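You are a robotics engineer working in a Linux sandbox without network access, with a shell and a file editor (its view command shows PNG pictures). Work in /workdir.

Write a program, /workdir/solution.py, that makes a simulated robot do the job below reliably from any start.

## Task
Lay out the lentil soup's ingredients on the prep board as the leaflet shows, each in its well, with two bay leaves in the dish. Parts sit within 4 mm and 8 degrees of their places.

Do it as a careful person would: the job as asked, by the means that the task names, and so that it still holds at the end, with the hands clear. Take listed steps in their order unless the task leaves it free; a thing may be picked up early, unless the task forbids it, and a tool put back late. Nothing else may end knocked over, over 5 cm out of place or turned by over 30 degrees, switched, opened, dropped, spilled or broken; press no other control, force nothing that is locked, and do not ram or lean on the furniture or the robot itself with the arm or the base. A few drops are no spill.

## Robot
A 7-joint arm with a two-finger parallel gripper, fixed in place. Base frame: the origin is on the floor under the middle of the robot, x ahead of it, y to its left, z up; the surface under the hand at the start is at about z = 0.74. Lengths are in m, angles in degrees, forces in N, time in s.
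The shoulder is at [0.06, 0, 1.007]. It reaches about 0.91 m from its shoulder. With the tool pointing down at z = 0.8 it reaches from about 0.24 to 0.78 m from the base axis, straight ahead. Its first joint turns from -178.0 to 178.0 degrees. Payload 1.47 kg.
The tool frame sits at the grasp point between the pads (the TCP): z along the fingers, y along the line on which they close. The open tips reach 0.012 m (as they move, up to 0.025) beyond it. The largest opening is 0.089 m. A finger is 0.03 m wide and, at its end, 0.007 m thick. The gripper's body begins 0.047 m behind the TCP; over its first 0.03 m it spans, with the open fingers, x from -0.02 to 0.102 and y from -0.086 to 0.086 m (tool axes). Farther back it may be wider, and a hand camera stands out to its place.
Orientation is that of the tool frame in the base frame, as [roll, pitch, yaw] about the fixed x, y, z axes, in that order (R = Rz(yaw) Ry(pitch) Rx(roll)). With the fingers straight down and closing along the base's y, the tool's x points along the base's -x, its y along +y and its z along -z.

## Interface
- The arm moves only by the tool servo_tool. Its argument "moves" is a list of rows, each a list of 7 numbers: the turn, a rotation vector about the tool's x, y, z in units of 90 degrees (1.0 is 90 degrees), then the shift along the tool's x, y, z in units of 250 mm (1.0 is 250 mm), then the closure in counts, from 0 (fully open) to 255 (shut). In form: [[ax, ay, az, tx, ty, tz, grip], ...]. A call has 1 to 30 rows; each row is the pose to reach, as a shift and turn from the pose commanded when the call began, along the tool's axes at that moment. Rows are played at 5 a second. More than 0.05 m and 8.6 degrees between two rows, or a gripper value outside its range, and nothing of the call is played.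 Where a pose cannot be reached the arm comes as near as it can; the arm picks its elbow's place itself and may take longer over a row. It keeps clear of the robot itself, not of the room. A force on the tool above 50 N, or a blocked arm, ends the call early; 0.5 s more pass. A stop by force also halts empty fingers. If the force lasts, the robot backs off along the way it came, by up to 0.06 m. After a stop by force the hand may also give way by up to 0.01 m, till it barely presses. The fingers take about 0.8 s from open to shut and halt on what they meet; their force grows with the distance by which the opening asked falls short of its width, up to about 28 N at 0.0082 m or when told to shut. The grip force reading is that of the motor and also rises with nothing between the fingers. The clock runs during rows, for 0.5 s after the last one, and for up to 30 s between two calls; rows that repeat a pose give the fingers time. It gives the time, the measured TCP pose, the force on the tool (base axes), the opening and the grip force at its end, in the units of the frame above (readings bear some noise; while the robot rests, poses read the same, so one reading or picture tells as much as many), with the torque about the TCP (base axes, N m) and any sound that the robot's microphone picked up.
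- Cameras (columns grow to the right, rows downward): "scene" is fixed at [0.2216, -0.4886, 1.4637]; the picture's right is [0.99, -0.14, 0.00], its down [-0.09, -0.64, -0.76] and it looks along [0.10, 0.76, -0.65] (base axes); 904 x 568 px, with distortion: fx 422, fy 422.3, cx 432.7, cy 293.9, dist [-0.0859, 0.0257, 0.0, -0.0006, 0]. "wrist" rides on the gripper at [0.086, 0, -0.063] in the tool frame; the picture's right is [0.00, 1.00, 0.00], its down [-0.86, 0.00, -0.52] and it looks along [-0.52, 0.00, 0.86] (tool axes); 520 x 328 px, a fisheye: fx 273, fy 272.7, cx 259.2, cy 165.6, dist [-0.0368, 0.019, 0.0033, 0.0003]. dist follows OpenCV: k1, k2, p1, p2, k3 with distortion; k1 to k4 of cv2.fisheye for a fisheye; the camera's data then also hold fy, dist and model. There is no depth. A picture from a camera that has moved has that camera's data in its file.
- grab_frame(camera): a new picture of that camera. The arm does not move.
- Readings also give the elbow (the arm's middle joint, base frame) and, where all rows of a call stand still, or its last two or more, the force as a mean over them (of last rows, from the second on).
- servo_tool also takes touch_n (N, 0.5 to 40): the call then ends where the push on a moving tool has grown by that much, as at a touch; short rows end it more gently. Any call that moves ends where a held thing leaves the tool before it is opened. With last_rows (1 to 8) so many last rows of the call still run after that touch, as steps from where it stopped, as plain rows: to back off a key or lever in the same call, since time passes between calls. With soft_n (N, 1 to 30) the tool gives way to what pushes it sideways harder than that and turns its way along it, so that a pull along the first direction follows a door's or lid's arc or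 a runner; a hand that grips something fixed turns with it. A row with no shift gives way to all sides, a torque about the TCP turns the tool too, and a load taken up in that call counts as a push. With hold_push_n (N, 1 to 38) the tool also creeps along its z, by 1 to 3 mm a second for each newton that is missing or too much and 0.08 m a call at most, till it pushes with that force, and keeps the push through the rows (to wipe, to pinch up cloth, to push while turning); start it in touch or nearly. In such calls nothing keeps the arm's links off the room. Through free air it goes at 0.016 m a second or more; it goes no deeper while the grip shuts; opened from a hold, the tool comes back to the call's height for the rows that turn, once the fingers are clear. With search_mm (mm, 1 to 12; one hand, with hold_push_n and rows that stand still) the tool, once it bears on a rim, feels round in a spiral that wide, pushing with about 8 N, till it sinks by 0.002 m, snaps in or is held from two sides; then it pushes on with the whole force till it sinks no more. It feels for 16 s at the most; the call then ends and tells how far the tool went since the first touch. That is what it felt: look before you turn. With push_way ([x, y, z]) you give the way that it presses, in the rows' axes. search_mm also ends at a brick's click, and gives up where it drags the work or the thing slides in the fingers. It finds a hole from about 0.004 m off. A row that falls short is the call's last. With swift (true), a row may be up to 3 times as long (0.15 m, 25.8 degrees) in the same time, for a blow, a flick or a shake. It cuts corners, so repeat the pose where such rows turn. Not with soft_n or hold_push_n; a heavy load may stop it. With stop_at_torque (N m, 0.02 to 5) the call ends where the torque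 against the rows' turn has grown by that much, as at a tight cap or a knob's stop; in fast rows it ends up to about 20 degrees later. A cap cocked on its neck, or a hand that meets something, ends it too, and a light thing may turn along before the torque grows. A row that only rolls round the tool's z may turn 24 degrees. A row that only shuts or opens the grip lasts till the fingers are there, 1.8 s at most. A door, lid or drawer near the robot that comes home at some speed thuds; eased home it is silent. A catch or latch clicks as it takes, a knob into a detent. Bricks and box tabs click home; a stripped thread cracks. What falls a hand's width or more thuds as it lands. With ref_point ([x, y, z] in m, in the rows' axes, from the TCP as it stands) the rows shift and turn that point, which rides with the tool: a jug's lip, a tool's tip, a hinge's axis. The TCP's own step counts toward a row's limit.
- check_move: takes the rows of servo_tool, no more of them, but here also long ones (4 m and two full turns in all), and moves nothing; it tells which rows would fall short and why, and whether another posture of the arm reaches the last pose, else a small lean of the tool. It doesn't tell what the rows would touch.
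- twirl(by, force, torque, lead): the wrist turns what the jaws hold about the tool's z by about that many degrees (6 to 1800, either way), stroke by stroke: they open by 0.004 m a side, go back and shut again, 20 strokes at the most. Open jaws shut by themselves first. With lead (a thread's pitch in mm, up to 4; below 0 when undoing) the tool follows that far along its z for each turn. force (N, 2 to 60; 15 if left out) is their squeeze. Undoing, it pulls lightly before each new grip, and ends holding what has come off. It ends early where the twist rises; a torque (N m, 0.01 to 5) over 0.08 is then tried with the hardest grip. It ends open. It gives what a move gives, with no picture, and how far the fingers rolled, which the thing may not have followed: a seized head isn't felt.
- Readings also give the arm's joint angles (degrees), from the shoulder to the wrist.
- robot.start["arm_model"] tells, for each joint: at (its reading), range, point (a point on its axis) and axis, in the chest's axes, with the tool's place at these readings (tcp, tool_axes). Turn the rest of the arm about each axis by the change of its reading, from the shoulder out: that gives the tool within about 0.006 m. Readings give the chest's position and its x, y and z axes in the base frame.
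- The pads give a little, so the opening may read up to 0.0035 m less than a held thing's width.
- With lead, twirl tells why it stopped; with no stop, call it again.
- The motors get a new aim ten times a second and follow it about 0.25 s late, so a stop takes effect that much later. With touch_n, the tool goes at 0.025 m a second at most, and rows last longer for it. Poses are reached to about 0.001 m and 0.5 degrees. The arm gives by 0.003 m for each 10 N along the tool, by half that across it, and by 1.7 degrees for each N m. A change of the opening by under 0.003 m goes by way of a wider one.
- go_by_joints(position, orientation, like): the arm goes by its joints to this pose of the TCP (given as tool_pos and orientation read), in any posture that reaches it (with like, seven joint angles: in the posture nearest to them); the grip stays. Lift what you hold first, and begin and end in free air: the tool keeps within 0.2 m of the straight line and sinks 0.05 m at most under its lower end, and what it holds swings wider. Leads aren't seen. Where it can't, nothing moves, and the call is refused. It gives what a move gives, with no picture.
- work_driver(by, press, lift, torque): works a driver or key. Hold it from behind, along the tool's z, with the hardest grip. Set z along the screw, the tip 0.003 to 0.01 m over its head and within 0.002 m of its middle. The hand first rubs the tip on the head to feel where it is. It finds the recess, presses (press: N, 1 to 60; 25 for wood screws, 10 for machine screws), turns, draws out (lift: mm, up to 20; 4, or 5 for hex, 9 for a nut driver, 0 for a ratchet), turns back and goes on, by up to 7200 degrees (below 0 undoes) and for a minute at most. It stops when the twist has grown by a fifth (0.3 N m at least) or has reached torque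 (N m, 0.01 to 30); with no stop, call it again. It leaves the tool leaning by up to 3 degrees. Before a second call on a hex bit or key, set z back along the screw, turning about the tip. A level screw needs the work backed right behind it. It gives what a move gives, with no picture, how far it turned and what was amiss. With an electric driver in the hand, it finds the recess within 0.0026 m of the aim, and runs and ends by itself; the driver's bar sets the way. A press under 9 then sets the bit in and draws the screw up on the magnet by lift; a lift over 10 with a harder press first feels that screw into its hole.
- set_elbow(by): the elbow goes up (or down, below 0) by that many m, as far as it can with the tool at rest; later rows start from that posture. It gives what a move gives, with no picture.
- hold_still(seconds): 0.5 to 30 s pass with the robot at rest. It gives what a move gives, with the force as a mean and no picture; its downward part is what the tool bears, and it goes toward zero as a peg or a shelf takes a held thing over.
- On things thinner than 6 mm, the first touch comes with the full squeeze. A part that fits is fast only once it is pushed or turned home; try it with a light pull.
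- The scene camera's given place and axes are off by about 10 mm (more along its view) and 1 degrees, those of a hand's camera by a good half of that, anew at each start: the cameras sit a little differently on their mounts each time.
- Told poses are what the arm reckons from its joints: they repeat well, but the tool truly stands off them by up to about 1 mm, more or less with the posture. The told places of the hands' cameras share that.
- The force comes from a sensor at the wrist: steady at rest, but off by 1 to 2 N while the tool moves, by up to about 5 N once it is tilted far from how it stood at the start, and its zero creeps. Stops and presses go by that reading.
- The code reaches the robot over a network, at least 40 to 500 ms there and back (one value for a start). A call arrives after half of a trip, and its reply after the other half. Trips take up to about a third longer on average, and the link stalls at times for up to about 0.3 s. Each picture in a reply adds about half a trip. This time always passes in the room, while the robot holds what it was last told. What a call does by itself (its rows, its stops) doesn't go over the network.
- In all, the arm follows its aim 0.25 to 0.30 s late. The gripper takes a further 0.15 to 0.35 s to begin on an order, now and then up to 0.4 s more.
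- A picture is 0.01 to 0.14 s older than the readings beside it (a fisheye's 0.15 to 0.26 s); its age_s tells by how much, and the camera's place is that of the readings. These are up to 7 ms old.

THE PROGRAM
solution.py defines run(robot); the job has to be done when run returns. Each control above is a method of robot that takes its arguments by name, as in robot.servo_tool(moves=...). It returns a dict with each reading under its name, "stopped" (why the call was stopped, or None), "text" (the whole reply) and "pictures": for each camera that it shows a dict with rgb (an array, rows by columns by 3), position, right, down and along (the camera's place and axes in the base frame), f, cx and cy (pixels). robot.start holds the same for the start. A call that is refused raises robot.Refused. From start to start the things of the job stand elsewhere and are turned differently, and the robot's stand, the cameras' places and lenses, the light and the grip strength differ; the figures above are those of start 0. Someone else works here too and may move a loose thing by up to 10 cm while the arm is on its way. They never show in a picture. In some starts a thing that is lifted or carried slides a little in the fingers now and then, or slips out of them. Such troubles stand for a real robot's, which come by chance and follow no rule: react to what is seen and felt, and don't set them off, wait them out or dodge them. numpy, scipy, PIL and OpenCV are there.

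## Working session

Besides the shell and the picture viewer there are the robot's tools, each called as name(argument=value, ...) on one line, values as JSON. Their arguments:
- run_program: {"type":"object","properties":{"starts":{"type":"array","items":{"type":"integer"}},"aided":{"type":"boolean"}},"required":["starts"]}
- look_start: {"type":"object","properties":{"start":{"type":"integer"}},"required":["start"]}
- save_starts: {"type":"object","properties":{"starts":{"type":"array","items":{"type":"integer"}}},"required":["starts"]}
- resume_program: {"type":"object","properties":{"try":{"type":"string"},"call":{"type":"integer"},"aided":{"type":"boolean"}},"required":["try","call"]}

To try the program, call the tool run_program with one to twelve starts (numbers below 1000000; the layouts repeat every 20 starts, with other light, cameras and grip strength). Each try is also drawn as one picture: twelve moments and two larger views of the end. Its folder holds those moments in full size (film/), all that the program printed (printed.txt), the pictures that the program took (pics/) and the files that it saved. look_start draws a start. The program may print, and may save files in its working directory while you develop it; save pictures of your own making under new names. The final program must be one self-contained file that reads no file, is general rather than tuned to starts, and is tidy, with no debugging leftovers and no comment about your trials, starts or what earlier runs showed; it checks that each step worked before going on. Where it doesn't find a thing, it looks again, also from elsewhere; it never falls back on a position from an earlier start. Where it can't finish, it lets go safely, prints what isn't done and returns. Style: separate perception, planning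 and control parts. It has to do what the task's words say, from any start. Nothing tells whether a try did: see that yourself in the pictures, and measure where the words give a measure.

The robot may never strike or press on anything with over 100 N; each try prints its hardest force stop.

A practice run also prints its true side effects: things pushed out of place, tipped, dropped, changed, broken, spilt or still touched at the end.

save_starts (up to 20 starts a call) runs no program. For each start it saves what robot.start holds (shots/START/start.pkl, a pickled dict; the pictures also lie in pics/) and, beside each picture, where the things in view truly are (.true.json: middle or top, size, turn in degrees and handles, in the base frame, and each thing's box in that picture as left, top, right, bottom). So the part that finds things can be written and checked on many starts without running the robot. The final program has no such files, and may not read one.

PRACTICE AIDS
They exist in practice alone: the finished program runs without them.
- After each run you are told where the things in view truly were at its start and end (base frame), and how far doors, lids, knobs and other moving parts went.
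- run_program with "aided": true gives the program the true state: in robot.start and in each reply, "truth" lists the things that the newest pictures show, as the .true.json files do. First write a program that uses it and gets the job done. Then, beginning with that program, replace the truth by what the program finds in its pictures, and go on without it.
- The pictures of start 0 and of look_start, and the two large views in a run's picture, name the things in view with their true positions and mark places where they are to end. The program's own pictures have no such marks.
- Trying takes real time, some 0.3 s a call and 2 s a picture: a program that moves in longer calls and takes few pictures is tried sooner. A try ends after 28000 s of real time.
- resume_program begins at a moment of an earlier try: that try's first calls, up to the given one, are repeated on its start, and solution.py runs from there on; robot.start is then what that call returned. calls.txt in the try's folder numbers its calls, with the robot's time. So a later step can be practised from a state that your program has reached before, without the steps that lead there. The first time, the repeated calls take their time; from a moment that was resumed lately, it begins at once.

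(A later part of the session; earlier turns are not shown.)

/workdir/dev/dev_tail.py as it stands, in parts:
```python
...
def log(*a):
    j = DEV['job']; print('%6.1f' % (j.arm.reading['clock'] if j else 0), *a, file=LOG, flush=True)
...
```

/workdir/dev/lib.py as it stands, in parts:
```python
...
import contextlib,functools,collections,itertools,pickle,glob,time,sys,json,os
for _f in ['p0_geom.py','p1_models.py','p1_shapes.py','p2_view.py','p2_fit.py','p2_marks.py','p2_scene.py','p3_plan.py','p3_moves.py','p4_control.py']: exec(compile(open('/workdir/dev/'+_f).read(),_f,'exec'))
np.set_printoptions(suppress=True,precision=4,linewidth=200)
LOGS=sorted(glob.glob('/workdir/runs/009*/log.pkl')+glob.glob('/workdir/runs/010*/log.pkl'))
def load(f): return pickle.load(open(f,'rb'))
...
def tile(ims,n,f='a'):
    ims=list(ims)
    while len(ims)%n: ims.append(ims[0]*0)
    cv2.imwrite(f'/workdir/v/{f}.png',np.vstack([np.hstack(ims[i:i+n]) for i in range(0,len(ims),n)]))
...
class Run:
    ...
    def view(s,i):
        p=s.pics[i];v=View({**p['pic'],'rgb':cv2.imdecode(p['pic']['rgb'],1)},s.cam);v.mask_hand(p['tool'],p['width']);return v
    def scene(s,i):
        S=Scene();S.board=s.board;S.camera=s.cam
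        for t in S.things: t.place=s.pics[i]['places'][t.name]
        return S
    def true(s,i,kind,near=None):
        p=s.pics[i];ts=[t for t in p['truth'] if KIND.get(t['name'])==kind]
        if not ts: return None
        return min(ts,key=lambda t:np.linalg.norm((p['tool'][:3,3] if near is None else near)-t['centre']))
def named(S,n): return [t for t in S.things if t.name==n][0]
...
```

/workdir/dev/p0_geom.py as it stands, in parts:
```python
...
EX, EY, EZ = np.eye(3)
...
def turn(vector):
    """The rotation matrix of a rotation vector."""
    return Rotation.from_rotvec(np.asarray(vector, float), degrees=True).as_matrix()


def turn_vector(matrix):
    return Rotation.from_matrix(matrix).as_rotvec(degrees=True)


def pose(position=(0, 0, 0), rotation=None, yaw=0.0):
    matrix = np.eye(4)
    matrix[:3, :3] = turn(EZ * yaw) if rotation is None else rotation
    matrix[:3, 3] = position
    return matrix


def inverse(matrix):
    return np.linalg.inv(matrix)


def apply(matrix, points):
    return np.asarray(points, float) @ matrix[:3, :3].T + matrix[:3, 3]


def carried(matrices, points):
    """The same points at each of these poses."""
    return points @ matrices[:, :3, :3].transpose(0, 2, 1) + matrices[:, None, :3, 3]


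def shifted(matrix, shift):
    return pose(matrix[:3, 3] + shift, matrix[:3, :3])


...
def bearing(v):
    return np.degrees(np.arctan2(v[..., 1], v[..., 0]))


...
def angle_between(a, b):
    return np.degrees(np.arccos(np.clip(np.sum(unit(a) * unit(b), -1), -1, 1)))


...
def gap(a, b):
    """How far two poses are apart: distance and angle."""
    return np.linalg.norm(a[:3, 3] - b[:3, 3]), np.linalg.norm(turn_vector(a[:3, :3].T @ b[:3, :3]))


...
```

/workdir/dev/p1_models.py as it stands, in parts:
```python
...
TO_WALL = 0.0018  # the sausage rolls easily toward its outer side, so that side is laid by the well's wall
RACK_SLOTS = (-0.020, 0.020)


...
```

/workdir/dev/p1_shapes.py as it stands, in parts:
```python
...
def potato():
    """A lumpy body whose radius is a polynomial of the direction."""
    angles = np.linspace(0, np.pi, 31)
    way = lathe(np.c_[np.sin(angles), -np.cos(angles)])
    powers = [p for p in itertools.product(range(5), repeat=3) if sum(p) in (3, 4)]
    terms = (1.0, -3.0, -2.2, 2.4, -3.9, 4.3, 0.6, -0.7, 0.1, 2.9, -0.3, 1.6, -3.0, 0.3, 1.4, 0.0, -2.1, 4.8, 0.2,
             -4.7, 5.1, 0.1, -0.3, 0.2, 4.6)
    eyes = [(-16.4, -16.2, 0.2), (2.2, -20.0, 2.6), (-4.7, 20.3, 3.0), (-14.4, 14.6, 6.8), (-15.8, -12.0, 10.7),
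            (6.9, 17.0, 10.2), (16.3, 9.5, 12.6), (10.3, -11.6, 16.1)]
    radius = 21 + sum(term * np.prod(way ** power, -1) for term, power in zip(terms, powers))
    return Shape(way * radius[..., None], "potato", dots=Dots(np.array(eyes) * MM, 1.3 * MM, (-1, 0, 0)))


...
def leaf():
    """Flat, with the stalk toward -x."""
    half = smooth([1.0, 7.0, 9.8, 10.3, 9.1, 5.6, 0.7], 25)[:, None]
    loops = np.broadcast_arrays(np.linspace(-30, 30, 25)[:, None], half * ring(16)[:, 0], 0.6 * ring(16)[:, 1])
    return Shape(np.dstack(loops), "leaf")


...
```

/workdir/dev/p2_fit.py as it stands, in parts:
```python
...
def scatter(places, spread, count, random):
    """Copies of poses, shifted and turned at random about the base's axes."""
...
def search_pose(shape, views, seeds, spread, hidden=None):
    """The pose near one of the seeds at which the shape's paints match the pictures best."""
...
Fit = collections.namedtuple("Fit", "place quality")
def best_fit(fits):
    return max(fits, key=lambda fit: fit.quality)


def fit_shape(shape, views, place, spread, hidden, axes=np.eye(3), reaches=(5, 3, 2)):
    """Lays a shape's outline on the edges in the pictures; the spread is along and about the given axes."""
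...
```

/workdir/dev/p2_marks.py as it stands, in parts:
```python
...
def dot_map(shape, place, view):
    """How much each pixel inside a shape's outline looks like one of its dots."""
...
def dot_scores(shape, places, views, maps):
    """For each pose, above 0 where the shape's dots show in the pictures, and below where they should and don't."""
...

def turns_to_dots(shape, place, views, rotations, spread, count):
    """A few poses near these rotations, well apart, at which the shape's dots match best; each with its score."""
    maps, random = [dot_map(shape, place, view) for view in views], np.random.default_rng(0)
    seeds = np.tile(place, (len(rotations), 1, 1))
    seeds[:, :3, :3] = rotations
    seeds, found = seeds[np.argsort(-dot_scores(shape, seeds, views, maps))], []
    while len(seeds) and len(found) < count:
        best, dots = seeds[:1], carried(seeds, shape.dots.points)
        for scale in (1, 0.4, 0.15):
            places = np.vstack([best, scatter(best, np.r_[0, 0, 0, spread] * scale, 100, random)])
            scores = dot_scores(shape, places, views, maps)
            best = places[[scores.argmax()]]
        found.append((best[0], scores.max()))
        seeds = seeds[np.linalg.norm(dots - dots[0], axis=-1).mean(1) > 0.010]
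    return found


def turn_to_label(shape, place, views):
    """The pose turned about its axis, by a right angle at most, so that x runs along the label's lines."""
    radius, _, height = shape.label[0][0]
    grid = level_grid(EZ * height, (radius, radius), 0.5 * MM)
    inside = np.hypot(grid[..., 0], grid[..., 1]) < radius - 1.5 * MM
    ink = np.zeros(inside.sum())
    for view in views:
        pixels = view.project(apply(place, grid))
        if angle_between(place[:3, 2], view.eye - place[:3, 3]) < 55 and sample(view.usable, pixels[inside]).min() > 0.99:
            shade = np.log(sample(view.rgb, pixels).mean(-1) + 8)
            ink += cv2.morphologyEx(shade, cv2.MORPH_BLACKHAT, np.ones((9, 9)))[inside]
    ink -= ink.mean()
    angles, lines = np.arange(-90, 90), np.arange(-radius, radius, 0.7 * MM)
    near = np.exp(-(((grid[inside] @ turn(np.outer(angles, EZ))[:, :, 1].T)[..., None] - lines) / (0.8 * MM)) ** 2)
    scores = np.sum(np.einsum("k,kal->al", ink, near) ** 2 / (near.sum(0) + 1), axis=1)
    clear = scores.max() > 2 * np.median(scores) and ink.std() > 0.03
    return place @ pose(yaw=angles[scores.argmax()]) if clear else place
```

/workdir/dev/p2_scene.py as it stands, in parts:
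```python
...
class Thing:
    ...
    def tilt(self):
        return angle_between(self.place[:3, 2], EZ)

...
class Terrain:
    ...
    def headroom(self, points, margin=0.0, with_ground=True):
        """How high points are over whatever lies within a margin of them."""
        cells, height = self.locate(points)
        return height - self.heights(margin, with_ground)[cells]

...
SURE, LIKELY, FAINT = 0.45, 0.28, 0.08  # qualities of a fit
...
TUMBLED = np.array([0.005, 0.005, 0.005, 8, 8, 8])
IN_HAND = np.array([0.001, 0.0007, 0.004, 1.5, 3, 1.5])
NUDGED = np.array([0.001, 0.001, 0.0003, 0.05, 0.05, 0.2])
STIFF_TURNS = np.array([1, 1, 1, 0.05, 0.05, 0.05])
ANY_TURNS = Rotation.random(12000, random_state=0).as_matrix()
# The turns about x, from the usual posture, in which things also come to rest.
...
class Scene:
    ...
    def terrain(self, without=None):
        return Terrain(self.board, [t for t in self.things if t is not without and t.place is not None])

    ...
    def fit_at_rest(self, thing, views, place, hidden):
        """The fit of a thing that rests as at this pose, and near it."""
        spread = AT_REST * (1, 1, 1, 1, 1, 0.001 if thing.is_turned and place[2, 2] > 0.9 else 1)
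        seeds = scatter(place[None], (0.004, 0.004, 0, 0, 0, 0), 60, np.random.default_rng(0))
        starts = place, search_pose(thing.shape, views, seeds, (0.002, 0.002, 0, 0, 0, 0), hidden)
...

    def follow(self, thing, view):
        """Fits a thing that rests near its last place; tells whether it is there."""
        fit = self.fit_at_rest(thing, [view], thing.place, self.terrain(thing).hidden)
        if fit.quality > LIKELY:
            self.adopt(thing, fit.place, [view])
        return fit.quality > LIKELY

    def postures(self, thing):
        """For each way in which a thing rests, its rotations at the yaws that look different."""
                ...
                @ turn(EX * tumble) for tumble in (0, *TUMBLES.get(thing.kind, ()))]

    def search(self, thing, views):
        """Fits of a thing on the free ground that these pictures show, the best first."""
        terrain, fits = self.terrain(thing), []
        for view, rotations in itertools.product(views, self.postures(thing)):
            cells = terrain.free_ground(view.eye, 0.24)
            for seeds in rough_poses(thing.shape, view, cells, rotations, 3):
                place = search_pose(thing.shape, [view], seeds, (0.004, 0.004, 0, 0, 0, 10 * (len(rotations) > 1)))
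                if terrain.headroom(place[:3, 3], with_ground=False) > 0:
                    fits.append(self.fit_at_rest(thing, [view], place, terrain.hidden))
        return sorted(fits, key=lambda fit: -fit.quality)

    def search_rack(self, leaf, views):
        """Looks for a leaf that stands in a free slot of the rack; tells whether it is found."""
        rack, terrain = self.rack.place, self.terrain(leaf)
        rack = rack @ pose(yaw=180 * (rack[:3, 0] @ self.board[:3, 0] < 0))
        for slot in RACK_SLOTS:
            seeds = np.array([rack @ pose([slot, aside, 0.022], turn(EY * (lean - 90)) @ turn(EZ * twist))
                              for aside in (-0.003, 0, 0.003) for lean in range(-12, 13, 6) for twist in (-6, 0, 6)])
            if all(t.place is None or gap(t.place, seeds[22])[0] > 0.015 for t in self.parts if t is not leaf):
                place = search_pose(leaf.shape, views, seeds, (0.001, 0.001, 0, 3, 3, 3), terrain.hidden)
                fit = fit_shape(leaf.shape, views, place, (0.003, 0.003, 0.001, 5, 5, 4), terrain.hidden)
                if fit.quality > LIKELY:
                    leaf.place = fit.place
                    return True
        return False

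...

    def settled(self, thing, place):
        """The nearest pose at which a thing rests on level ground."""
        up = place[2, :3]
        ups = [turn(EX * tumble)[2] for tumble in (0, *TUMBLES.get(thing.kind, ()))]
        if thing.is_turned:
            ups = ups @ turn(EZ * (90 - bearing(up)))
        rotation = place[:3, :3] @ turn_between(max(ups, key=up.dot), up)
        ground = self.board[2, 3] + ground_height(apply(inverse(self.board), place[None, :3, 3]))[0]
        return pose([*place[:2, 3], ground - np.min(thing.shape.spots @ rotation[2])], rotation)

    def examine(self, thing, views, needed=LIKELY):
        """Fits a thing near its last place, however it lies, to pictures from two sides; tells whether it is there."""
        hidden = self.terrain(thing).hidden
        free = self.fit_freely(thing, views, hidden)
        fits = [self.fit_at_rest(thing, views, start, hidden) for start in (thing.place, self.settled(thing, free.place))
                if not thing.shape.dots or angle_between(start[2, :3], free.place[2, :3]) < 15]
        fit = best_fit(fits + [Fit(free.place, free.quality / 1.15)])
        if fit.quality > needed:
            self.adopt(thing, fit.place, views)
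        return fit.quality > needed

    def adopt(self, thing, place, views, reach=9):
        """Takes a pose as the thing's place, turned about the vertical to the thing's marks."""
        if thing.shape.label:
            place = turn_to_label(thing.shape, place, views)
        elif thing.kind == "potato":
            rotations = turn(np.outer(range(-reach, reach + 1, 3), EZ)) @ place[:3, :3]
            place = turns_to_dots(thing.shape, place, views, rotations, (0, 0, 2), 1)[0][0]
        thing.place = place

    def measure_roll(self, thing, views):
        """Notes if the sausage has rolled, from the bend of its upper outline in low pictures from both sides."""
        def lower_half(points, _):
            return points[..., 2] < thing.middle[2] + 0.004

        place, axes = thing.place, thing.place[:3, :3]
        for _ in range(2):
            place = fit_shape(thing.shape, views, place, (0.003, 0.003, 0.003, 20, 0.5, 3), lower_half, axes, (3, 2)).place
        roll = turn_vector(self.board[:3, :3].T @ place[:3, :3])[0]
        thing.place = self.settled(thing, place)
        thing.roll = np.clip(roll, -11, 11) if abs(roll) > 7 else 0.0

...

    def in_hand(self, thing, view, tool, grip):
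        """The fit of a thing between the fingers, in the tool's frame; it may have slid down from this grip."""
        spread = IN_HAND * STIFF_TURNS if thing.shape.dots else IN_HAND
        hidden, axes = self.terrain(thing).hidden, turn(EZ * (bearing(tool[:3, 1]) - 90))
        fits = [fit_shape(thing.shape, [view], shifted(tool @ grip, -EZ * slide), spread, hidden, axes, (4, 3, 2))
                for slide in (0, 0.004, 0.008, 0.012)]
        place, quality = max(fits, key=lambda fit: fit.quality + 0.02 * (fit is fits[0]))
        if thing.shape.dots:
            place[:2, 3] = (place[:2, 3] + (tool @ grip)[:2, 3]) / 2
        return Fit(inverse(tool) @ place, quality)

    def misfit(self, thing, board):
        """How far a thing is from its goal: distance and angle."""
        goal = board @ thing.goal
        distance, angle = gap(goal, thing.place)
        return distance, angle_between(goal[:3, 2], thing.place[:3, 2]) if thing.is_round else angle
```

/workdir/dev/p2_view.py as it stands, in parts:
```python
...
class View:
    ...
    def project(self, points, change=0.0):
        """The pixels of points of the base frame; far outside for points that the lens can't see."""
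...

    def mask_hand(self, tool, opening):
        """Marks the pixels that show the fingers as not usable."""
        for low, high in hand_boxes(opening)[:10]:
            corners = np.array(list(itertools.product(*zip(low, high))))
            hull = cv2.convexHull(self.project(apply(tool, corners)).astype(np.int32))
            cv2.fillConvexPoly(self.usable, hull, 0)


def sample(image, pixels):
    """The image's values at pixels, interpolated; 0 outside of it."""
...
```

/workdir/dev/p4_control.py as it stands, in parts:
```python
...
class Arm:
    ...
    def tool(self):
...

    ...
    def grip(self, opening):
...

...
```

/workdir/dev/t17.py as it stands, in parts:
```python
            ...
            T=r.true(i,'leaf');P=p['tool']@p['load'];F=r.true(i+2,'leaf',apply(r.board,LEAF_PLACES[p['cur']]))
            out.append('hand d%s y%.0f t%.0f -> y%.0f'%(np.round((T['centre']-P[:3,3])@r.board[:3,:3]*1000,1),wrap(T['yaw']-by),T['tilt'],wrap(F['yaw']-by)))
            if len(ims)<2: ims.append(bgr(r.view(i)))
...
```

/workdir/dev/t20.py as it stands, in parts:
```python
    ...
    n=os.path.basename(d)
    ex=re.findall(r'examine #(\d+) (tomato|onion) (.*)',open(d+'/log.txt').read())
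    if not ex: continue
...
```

View /workdir/v/a.png

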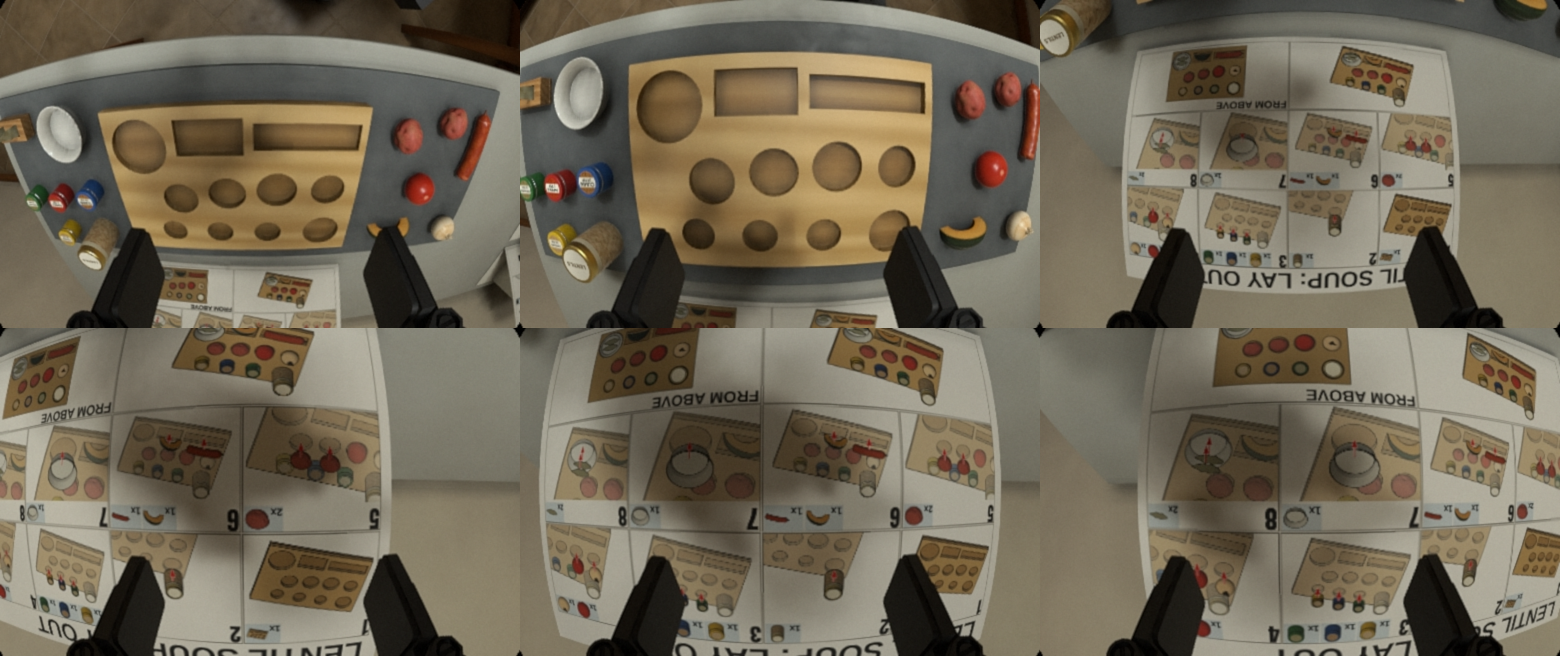

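```bash
cd /workdir/dev && mkdir -p old3 && cp p*.py dev_tail.py old3/ && python3 - <<'E'
import re
def sub(f,a,b,n=1):
    s=open(f).read(); assert s.count(a)>=1,(f,a); open(f,'w').write(s.replace(a,b) if n==0 else s.replace(a,b,n))
f='p2_scene.py'
sub(f,'''IN_HAND = np.array([0.001, 0.0007, 0.004, 1.5, 3, 1.5])
NUDGED = np.array([0.001, 0.001, 0.0003, 0.05, 0.05, 0.2])
STIFF_TURNS = np.array([1, 1, 1, 0.05, 0.05, 0.05])
''','''SHIFTED = np.array([0.005, 0.005, 0.005, 0.05, 0.05, 0.05])
IN_HAND = np.array([0.001, 0.0007, 0.004, 0.05, 0.05, 0.05])
IN_SLOT = np.array([0.0007, 0.0007, 0.0005, 0.5, 1, 0.5])
NUDGED = np.array([0.001, 0.001, 0.0003, 0.05, 0.05, 0.2])
''')
sub(f,'''                if terrain.headroom(place[:3, 3], with_ground=False) > 0:
                    fits.append(self.fit_at_rest(thing, [view], place, terrain.hidden))
''','''                if terrain.headroom(place[:3, 3], with_ground=False) > 0:
                    place, quality = self.fit_at_rest(thing, [view], place, terrain.hidden)
                    fits.append(Fit(place, quality * view.share_seen(apply(place, thing.shape.spots))))
''')
s=open(f).read()
a=s.index('    def search_rack(');b=s.index('    def settled(')
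s=s[:a]+'''    def slots(self):
        """The poses of leaves that stand upright in the rack's slots."""
        rack = self.rack.place @ pose(yaw=180 * (self.rack.place[:3, 0] @ self.board[:3, 0] < 0))
        return [rack @ pose(slot, turn(EY * -90)) for slot in RACK_SLOTS]

    def search_rack(self, leaf, views):
        """Looks for a leaf that stands or leans in a free slot of the rack; tells whether it is found."""
        hidden = self.terrain(leaf).hidden
        for slot in self.slots():
            if all(t.place is None or gap(t.place, slot)[0] > 0.015 for t in self.parts if t is not leaf):
                starts = [slot @ pose([-0.020, 0, 0], turn(EY * lean)) @ pose([0.020, 0, 0]) for lean in SLOT_LEANS]
                fit = best_fit(fit_shape(leaf.shape, views, start, IN_SLOT, hidden, self.board[:3, :3]) for start in starts)
                if fit.quality > LIKELY:
                    leaf.place = fit.place
                    return True
        return False

    def fit_freely(self, thing, views, hidden):
        """The fit of a thing near its last place that may have turned over, or lean on something."""
        shape, random, starts = thing.shape, np.random.default_rng(0), [thing.place]
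        for rotations in self.postures(thing):
            seeds = np.array([pose(thing.middle, rotation) for rotation in rotations])
            starts.append(search_pose(shape, views, scatter(seeds, TUMBLED * 1.5, 1000 // len(seeds), random), TUMBLED, hidden))
        if not shape.dots:
            fits = [fit_shape(shape, views, start, TUMBLED, hidden) for start in starts]
            for reaches in ((9, 6, 4, 3, 2), (6, 4, 3, 2), (3, 2, 2)):
                fits.append(fit_shape(shape, views, best_fit(fits).place, TUMBLED, hidden, reaches=reaches))
            return best_fit(fits)
        place = best_fit(fit_shape(shape, views, start, SHIFTED, hidden) for start in starts).place
        starts = [pose(place[:3, 3], thing.place[:3, :3])] + rough_turns(shape, place, views, ANY_TURNS, 10)
        rated = [fit_by_dots(shape, views, start, hidden) for start in starts]
        return max(rated, key=lambda item: item[0].quality * (1 + 3 * item[1]) + 0.03 * (item is rated[0]))[0]

'''+s[b:]
a=s.index('    def examine(');b=s.index('    def measure_roll(')
s=s[:a]+'''    def examine(self, thing, views, needed=LIKELY):
        """Fits a thing near its last place, however it lies, to pictures from two sides; tells whether it is there."""
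        hidden = self.terrain(thing).hidden
        fit = self.fit_freely(thing, views, hidden)
        resting = self.settled(thing, fit.place)
        if thing.kind != "potato":
            starts = [start for start in (thing.place, resting)
                      if not thing.shape.dots or angle_between(start[2, :3], fit.place[2, :3]) < 15]
            sunk = np.min(apply(fit.place, thing.shape.spots)[:, 2]) < np.min(apply(resting, thing.shape.spots)[:, 2]) - 0.004
            fit = best_fit([Fit(fit.place, 0 if sunk else fit.quality / 1.15)]
                           + [self.fit_at_rest(thing, views, start, hidden) for start in starts])
        if fit.quality > needed:
            thing.place = turn_to_label(thing.shape, fit.place, views) if thing.shape.label else fit.place
        return fit.quality > needed

    def adopt(self, thing, place, views, reach):
        """Takes a pose as the thing's place, turned about the vertical to the thing's marks."""
        if thing.shape.label:
            place = turn_to_label(thing.shape, place, views)
        elif thing.kind == "potato":
            rotations = turn(np.outer(np.arange(-reach, reach + 0.1, 0.5), EZ)) @ place[:3, :3]
            place = turn_to_dots(thing.shape, place, views, rotations)[0]
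        thing.place = place

'''+s[b:]
s=s.replace('''        if fit.quality > LIKELY:
            self.adopt(thing, fit.place, [view])
''','''        if fit.quality > LIKELY:
            self.adopt(thing, fit.place, [view], 9)
''')
a=s.index('    def in_hand(')
s=s[:a]+'''    def in_hand(self, thing, view, tool, grip):
        """The fit of a thing between the fingers, in the tool's frame; it may have slid down from this grip."""
        hidden, axes = self.terrain(thing).hidden, turn(EZ * (bearing(tool[:3, 1]) - 90))
        fits = [fit_shape(thing.shape, [view], shifted(tool @ grip, -EZ * slide), IN_HAND, hidden, axes, (4, 3, 2))
                for slide in (0, 0.004, 0.008, 0.012)]
        place, quality = max(fits, key=lambda fit: fit.quality + 0.02 * (fit is fits[0]))
        place[:2, 3] = (place[:2, 3] + (tool @ grip)[:2, 3]) / 2
        return Fit(inverse(tool) @ place, quality)

    def misfit(self, thing, board):
        """How far a thing is from its goal: distance, turn about the vertical, and tilt."""
        off = inverse(board @ thing.goal) @ thing.place
        yaw = 0 if thing.is_round else abs(turn_vector(off[:3, :3])[2])
        return np.array([np.linalg.norm(off[:3, 3]), yaw, angle_between(off[:3, 2], EZ)])
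'''
open(f,'w').write(s)

f='p2_marks.py'
s=open(f).read()
a=s.index('def turns_to_dots(');b=s.index('def turn_to_label(')
s=s[:a]+'''def with_rotations(place, rotations):
    places = np.tile(place, (len(rotations), 1, 1))
    places[:, :3, :3] = rotations
    return places


def turn_to_dots(shape, place, views, rotations):
    """The pose with that one of these rotations at which the shape's dots match best, and its score."""
    places = with_rotations(place, rotations)
    scores = dot_scores(shape, places, views, [dot_map(shape, place, view) for view in views])
    return places[scores.argmax()], scores.max()


def rough_turns(shape, place, views, rotations, count):
    """A few poses with rotations out of these, well apart, at which the shape's dots lie near dots in the pictures."""
    disc = cv2.getStructuringElement(cv2.MORPH_ELLIPSE, (7, 7))
    places, found = with_rotations(place, rotations), []
    places = places[np.argsort(-dot_scores(shape, places, views, [cv2.dilate(dot_map(shape, place, view), disc) for view in views]))]
    while len(places) and len(found) < count:
        found.append(places[0])
        dots = carried(places, shape.dots.points)
        places = places[np.linalg.norm(dots - dots[0], axis=-1).mean(1) > 0.008]
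    return found


def fit_by_dots(shape, views, place, hidden):
    """The fit near a pose, with the outline giving the place and the dots the turn; and the dots' score."""
    random = np.random.default_rng(0)
    for spread in (6, 3, 1.2):
        place, score = turn_to_dots(shape, place, views, turn(random.normal(size=(500, 3)) * spread) @ place[:3, :3])
        place, quality = fit_shape(shape, views, place, SHIFTED, hidden, reaches=(3, 2))
    return Fit(place, quality), score


'''+s[b:]
open(f,'w').write(s)

sub('p2_view.py','''    def mask_hand(''','''    def share_seen(self, points):
        return sample(self.usable, self.project(points)).mean()

    def mask_hand(''')
sub('p1_models.py','RACK_SLOTS = (-0.020, 0.020)\n','''RACK_SLOTS = ((-0.020, 0, 0.022), (0.020, 0, 0.022))  # the middles of upright leaves, in the rack's frame
SLOT_LEANS = (-12.5, 0, 12.5)
''')
E
python3 - <<'E'
import numpy as np
from scipy.spatial.transform import Rotation as R
eyes=np.array([(-16.4, -16.2, 0.2), (2.2, -20.0, 2.6), (-4.7, 20.3, 3.0), (-14.4, 14.6, 6.8), (-15.8, -12.0, 10.7),(6.9, 17.0, 10.2), (16.3, 9.5, 12.6), (10.3, -11.6, 16.1)])
print([tuple(float(x) for x in r) for r in np.round(R.from_rotvec([1.3,0,0],degrees=True).apply(eyes),1)])
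E
```

```text
[(-16.4, -16.2, -0.2), (2.2, -20.1, 2.1), (-4.7, 20.2, 3.5), (-14.4, 14.4, 7.1), (-15.8, -12.2, 10.4), (6.9, 16.8, 10.6), (16.3, 9.2, 12.8), (10.3, -12.0, 15.8)]
```

```bash
cd /workdir/dev && python3 - <<'E'
s=open('p1_shapes.py').read()
a=s.index('    eyes = [');b=s.index('    radius = 21 +')
s=s[:a]+'''    eyes = [(-16.4, -16.2, -0.2), (2.2, -20.1, 2.1), (-4.7, 20.2, 3.5), (-14.4, 14.4, 7.1), (-15.8, -12.2, 10.4),
            (6.9, 16.8, 10.6), (16.3, 9.2, 12.8), (10.3, -12.0, 15.8)]
'''+s[b:]
open('p1_shapes.py','w').write(s)
E
cat > t22.py <<'E'
from lib import *
import re
# regression of examine on logged pictures: t22.py RUNGLOB KINDREGEX [max per run]
for d in sorted(glob.glob('/workdir/runs/'+sys.argv[1])):
    n=os.path.basename(d)
    ex=re.findall(r'examine #(\d+) (%s) (.*)'%sys.argv[2],open(d+'/log.txt').read())
    if not ex: continue
    try: r=Run(n)
    except Exception: continue
    for i,name,rest in ex[:int(sys.argv[3]) if len(sys.argv)>3 else 99]:
        i=int(i);S=r.scene(i);t=named(S,name)
        if t.place is None: continue
        views=[r.view(i-1),r.view(i)];t0=time.time();ok=S.examine(t,views)
        Q=inverse(S.board)@t.place
        out=''
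        if name=='rack':
            for l in S.parts[-2:]:
                if l.in_rack: l.place=None
            for l in S.parts[-2:]:
                if l.in_rack and S.search_rack(l,views):
                    L=inverse(S.board)@l.place;T=r.true(i,'leaf',l.middle);out+=' leaf %s y%.0f t%.0f err %s'%(np.round(L[:3,3]*1000,1),bearing(L[:3,0]),l.tilt,np.round((l.middle-T['centre'])@S.board[:3,:3]*1000,1))
        print(n,i,name[:3],ok,np.round(Q[:3,3]*1000,1),'y%.0f t%.0f'%(bearing(Q[:3,0]),t.tilt),np.round(turn_vector(Q[:3,:3]),1),rest[rest.index('TRUE'):] if 'TRUE' in rest else '',out,'%.1fs'%(time.time()-t0),flush=True)
E
(timeout 500 python3 t22.py '016_start3[79]' '\w+ potato' 14 > /tmp/o1 2>&1; timeout 200 python3 t22.py '013_start28' '\w+ potato' 10 >> /tmp/o1 2>&1 ) & timeout 550 python3 t22.py '016_*' 'rack' 3; wait; cat /tmp/o1
```

```text
016_start22 6 rac True [ 384.9 -115.8   -7.5] y180 t0 [  0.3   0.5 179.9]   leaf [ 369.4 -116.3   14.4] y-0 t79 err [-0.6 -0.7 -0.7] leaf [ 409.4 -116.1   14. ] y0 t79 err [-0.2  0.1 -1.1] 1.4s
016_start22 65 rac True [ 384.8 -115.9   -7.6] y180 t0 [  0.4   0.6 179.8]   leaf [ 369.5 -116.6   14.2] y-0 t78 err [-0.5 -1.  -0.9] leaf [ 409.2 -116.4   13.7] y-0 t78 err [-0.4 -0.2 -1.4] 1.4s
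016_start22 71 rac True [ 384.7 -115.8   -7.6] y180 t1 [  0.8   0.9 179.7]   leaf [ 409.1 -116.5   13.9] y1 t77 err [-0.5 -0.2 -1.3] 1.4s
016_start27 6 rac True [ 385.1 -113.9   -8.4] y180 t0 [ -0.1   0.7 179.9]   leaf [ 369.5 -114.4   13.3] y0 t79 err [-0.5  0.5 -0.9] leaf [ 409.8 -114.3   13.1] y-0 t79 err [-0.6  0.1 -1. ] 1.7s
016_start27 65 rac True [ 385.2 -114.3   -8.1] y180 t1 [  0.1   1.  179.9]   leaf [ 369.9 -114.8   13.4] y2 t78 err [-0.1  0.  -0.8] leaf [ 409.9 -114.8   13.6] y1 t78 err [-0.4 -0.4 -0.6] 1.3s
016_start27 71 rac True [ 385.  -114.3   -8.7] y180 t1 [  0.2   1.1 180. ]   leaf [ 409.8 -114.9   12.7] y1 t78 err [-0.6 -0.5 -1.4] 1.3s
016_start28 6 rac True [ 384.1 -117.2   -7.1] y180 t0 [  0.3   0.5 180. ]   leaf [ 368.3 -117.5   14.7] y-0 t79 err [-1.5 -0.3 -0.1] leaf [ 408.6 -117.7   14.4] y-0 t79 err [-1.4  0.5 -0.4] 1.3s
016_start28 65 rac True [ 384.5 -116.9   -6.7] y180 t1 [  0.5   0.9 179.9]   leaf [ 369.1 -117.3   15.2] y1 t78 err [-0.6 -0.1  0.4] leaf [ 409.1 -117.3   14.7] y2 t78 err [-0.9  0.8 -0.1] 1.3s
016_start28 85 rac True [ 384.1 -117.1   -7.2] y180 t0 [  0.4   0.4 179.9]   leaf [ 409.  -117.6   14.3] y0 t78 err [-1.   0.5 -0.5] 1.3s
016_start29 6 rac True [ 383.8 -115.9   -8.3] y-180 t1 [   0.4   -0.9 -179.8]   leaf [ 368.2 -116.4   13.5] y1 t79 err [-0.9 -1.2 -2.9] leaf [ 408.2 -116.3   13.5] y1 t79 err [-1.2 -0.3 -2.8] 1.4s
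016_start29 73 rac True [ 384.3 -116.1   -8. ] y180 t0 [  0.2   0.3 179.9]   leaf [ 368.9 -116.6   13.3] y-1 t78 err [-0.2 -1.4 -3.1] leaf [ 409.2 -116.6   13.4] y-1 t78 err [-0.2 -0.6 -3. ] 1.3s
016_start29 79 rac True [ 384.6 -116.2   -7.5] y180 t1 [  0.3   0.7 179.9]   leaf [ 409.3 -116.7   14.2] y0 t78 err [-0.1 -0.7 -2.1] 1.3s
016_start32 6 rac True [ 383.2 -119.7   -8.8] y180 t0 [  0.5   0.2 179.9]   leaf [ 367.4 -120.3   12.9] y-1 t79 err [-0.5 -1.4 -0.6] leaf [ 407.7 -120.3   12.8] y-1 t78 err [-0.5 -0.2 -0.7] 1.4s
016_start32 65 rac True [ 383.4 -119.6   -8.8] y180 t1 [  0.8   1.  179.7]   leaf [ 368.1 -120.1   13.2] y1 t78 err [ 0.2 -1.2 -0.3] leaf [ 408.4 -120.2   12.5] y2 t79 err [ 0.2 -0.1 -1. ] 1.4s
016_start32 71 rac True [ 383.3 -119.5   -8.5] y180 t0 [  0.5   0.2 179.9]   leaf [ 408.2 -120.4   12.9] y-1 t79 err [-0.  -0.4 -0.6] 1.3s
016_start33 10 rac True [ 385.  -118.    -8.1] y0 t1 [-0.7 -0.3  0.2]   leaf [ 368.8 -118.3   13.3] y3 t79 err [-0.3  0.4 -1.3] leaf [ 409.2 -118.6   13.3] y1 t79 err [-0.2  1.  -1.2] 1.3s
016_start33 69 rac True [ 384.6 -118.1   -8. ] y0 t0 [ 0.1 -0.1  0.1]   leaf [ 369.  -118.6   13.5] y-2 t78 err [-0.1  0.1 -1.1] leaf [ 409.7 -118.9   13.4] y-3 t79 err [ 0.3  0.7 -1.2] 1.3s
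016_start33 89 rac True [ 384.6 -118.2   -8.4] y-0 t0 [-0.3  0.2 -0.1]   leaf [ 409.  -118.8   13.3] y-1 t78 err [-0.3  0.8 -1.2] 1.4s
016_start34 6 rac False [ 427.3 -116.1   -7. ] y178 t0 [ -0.   -0.1 177.6]   leaf [ 409.7 -116.1   14.2] y-4 t79 err [-0.1  0.1 -1. ] 1.6s
016_start34 35 rac True [ 414.2 -130.9  -41.3] y86 t29 [30.8  6.9 86.9]   1.6s
016_start34 126 rac True [ 407.1 -128.9  -41.4] y81 t29 [30.7  5.5 82.3]   1.7s
016_start35 6 rac True [ 385.  -114.6   -8.4] y180 t1 [ -0.1   1.  179.9]   leaf [ 369.3 -115.3   13.3] y2 t79 err [-0.3 -0.8 -2. ] leaf [ 409.6 -115.1   12.6] y1 t79 err [-0.3  0.2 -2.6] 1.5s
016_start35 71 rac True [ 384.9 -114.8   -8. ] y180 t0 [  0.1   0.5 179.9]   leaf [ 369.5 -115.5   13.5] y0 t78 err [-0.8 -0.3 -1.7] leaf [ 409.8 -115.4   13.3] y-1 t78 err [-0.1 -0.1 -2. ] 1.4s
016_start35 91 rac True [ 385.  -114.8   -7.8] y180 t1 [  0.3   0.8 179.9]   leaf [ 409.7 -115.3   13.7] y-0 t78 err [-0.2 -0.1 -1.5] 1.4s
016_start36 6 rac True [ 384.7 -115.8   -7.8] y180 t0 [  0.2   0.5 179.8]   leaf [ 369.1 -116.2   14. ] y-1 t79 err [-0.5 -0.3 -0.6] leaf [ 409.3 -116.2   13.9] y-1 t78 err [-0.7  0.4 -0.7] 1.5s
016_start36 75 rac True [ 384.7 -115.8   -7.9] y180 t0 [  0.4   0.3 179.9]   leaf [ 369.3 -116.4   13.7] y-0 t78 err [-0.4 -0.6 -0.8] leaf [ 409.6 -116.5   13.4] y-1 t78 err [-0.4  0.1 -1.2] 1.5s
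016_start36 81 rac True [ 384.7 -115.6   -7.6] y180 t1 [  0.3   0.8 179.9]   leaf [ 409.6 -116.2   13.8] y2 t79 err [-0.4  0.4 -0.8] 1.5s
016_start37 6 rac True [ 385.3 -114.1   -7.7] y180 t0 [  0.    0.4 179.9]   leaf [ 369.8 -114.4   13.9] y0 t79 err [-0.3  0.2 -1.5] leaf [ 410.  -114.5   13.9] y-0 t79 err [-0.3  0.8 -1.5] 1.5s
016_start37 89 rac True [ 385.5 -114.2   -7.6] y180 t0 [  0.3   0.7 179.8]   leaf [ 370.2 -114.7   14. ] y1 t78 err [ 0.2 -0.  -1.3] leaf [ 410.2 -114.7   14.1] y1 t78 err [-0.2  0.6 -1.3] 1.7s
016_start37 95 rac True [ 385.5 -114.2   -7.9] y180 t1 [  0.4   0.8 179.8]   leaf [ 410.5 -114.7   13.4] y1 t79 err [ 0.2  0.6 -2. ] 1.4s
016_start38 6 rac True [ 385.4 -114.3   -7.6] y180 t0 [  0.    0.5 179.9]   leaf [ 370.2 -114.9   14.2] y0 t79 err [-0.2 -0.7 -0.6] leaf [ 410.  -114.5   14.2] y-1 t79 err [-0.7  0.3 -0.7] 1.5s
016_start38 70 rac True [ 385.3 -114.3   -7.9] y180 t0 [  0.2   0.4 179.8]   leaf [ 370.1 -115.1   13.9] y-0 t78 err [-0.3 -0.9 -1. ] leaf [ 410.1 -114.7   13.7] y-1 t78 err [-0.6  0.  -1.1] 1.5s
016_start38 76 rac True [ 385.2 -114.5   -8.1] y180 t1 [  0.5   0.7 179.8]   leaf [ 410.3 -115.1   13.5] y0 t79 err [-0.4 -0.3 -1.4] 1.5s
016_start39 10 rac True [ 386.9 -111.8   -8. ] y180 t0 [ -0.1   0.7 179.9]   leaf [ 371.4 -112.    13.5] y1 t79 err [ 2.  -0.4 -2.6] leaf [ 411.7 -111.9   13.4] y0 t79 err [ 2.  -0.1 -2.7] 1.5s
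016_start39 80 rac True [ 386.9 -112.1   -8.2] y180 t1 [  0.1   1.2 179.8]   leaf [ 371.7 -112.4   13.4] y2 t78 err [ 2.3 -0.8 -2.7] leaf [ 411.4 -112.3   13.5] y1 t78 err [ 1.8 -0.4 -2.6] 1.6s
016_start39 86 rac True [ 386.9 -111.9   -7.9] y180 t1 [  0.4   1.6 179.8]   leaf [ 411.7 -112.3   13.6] y3 t79 err [ 2.  -0.4 -2.5] 1.5s
016_start37 41 fir True [8.5 5.5 7.3] y-1 t0 [ 0.1 -0.1 -0.6] TRUE(8.4 5.5 8.6 y0 t5)  1.4s
016_start37 46 sec True [78.2 15.4  7. ] y-2 t2 [ 0.  -1.6 -2.1] TRUE(78.4 16.3 8.5 y-2 t5)  1.4s
016_start37 53 sec True [82.4 17.   8.1] y-148 t19 [  22.7   12.2 -145.9] TRUE(82.7 16.3 9.5 y-147 t12)  1.4s
016_start37 55 sec True [82.4 17.1  8.3] y-145 t18 [  21.1   10.4 -143.1] TRUE(82.7 16.3 9.5 y-147 t12)  1.5s
016_start37 62 sec True [68.8 19.6 10.4] y80 t144 [-110.9  -96.6   23.3] TRUE(70.6 19.8 11.5 y-68 t28)  1.3s
016_start37 64 sec True [70.5 19.9 10.7] y-65 t34 [  9.2  34.7 -60. ] TRUE(70.6 19.8 11.5 y-68 t28)  1.2s
016_start37 66 sec True [70.5 19.7 10.9] y-68 t36 [  9.9  37.  -61.6] TRUE(70.6 19.8 11.5 y-68 t28)  1.3s
016_start37 68 sec True [70.6 19.8 11.3] y-66 t33 [  9.   33.5 -61.4] TRUE(70.6 19.8 11.5 y-68 t28)  1.3s
016_start37 70 sec True [70.7 19.6 11. ] y-65 t33 [  8.   33.6 -60.3] TRUE(70.6 19.8 11.5 y-68 t28)  1.5s
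016_start37 102 sec True [70.2 19.7 10.5] y-67 t28 [ 12.9  26.7 -64.6] TRUE(70.6 19.8 11.5 y-68 t27)  1.3s
016_start37 104 sec True [69.9 19.6 10.3] y-67 t28 [ 11.6  27.3 -64.3] TRUE(70.6 19.8 11.5 y-68 t27)  1.3s
016_start37 106 sec True [70.1 19.7 10.5] y-68 t29 [ 12.8  27.5 -65.1] TRUE(70.6 19.8 11.5 y-68 t27)  1.3s
016_start37 108 sec True [70.  19.5 10.7] y-66 t29 [ 12.   28.3 -63.4] TRUE(70.6 19.8 11.5 y-68 t27)  1.3s
016_start37 110 sec True [70.  19.6 10.1] y-69 t29 [ 12.6  28.  -65.9] TRUE(70.6 19.8 11.5 y-68 t27)  1.3s
016_start39 45 fir True [7.5 4.5 7.2] y-2 t4 [ 4.4 -0.1 -1.9] TRUE(5.9 4.1 9.2 y-0 t8)  1.3s
016_start39 50 sec True [78.8 12.9  6.6] y0 t6 [ 5.8 -1.7  0.2] TRUE(77.2 12.7 9.2 y1 t8)  1.3s
016_start39 55 sec True [78.2 16.5  7.3] y-4 t7 [ 6.8  1.1 -3.7] TRUE(76.4 16.3 9.1 y-4 t8)  1.3s
016_start39 61 sec True [79.4 15.8  6.4] y6 t5 [ 5.1 -1.1  6.2] TRUE(77.2 15.6 9.1 y7 t8)  1.3s
013_start28 109 fir True [5.2 7.3 9.5] y3 t12 [-9.2 -8.3  2.2] TRUE(5.4 8.1 9.1 y4 t20)  1.6s
013_start28 114 fir True [5.5 7.5 9.4] y-5 t19 [-14.7 -12.5  -6.5] TRUE(6.1 8.8 9.1 y-3 t28)  1.3s
013_start28 119 fir True [6.  3.6 9.2] y-2 t10 [-0.5 -9.6 -2.4] TRUE(6.1 4.5 9.1 y-3 t18)  1.4s
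013_start28 121 fir True [5.7 3.8 9.6] y-3 t8 [ 0.3 -8.6 -2.9] TRUE(6.1 4.5 9.1 y-3 t18)  1.5s
013_start28 123 fir True [5.8 3.7 9.6] y-4 t10 [  0.2 -10.   -4. ] TRUE(6.1 4.5 9.1 y-3 t18)  1.4s
013_start28 128 fir True [4.9 4.  9.1] y-5 t8 [-1.5 -7.7 -5. ] TRUE(4.7 4.5 9.1 y-4 t15)  1.6s
013_start28 133 sec True [75.8 14.6  9.9] y-8 t12 [  1.2 -12.3  -7.5] TRUE(76.1 15.0 9.2 y-6 t19)  1.4s
013_start28 138 sec True [75.3 14.5  9.1] y1 t11 [ 4.9 -9.9  1.4] TRUE(75.4 15.8 9.2 y-1 t18)  1.5s
013_start28 145 sec True [76.6 15.4 10.5] y-4 t15 [ -2.6 -14.5  -4.1] TRUE(76.8 15.8 10.2 y-3 t22)  1.6s
013_start28 150 sec True [74.9 15.9  8.9] y1 t7 [-3.6 -6.6  0.5] TRUE(74.7 16.5 9.2 y-0 t16)  2.1s
```

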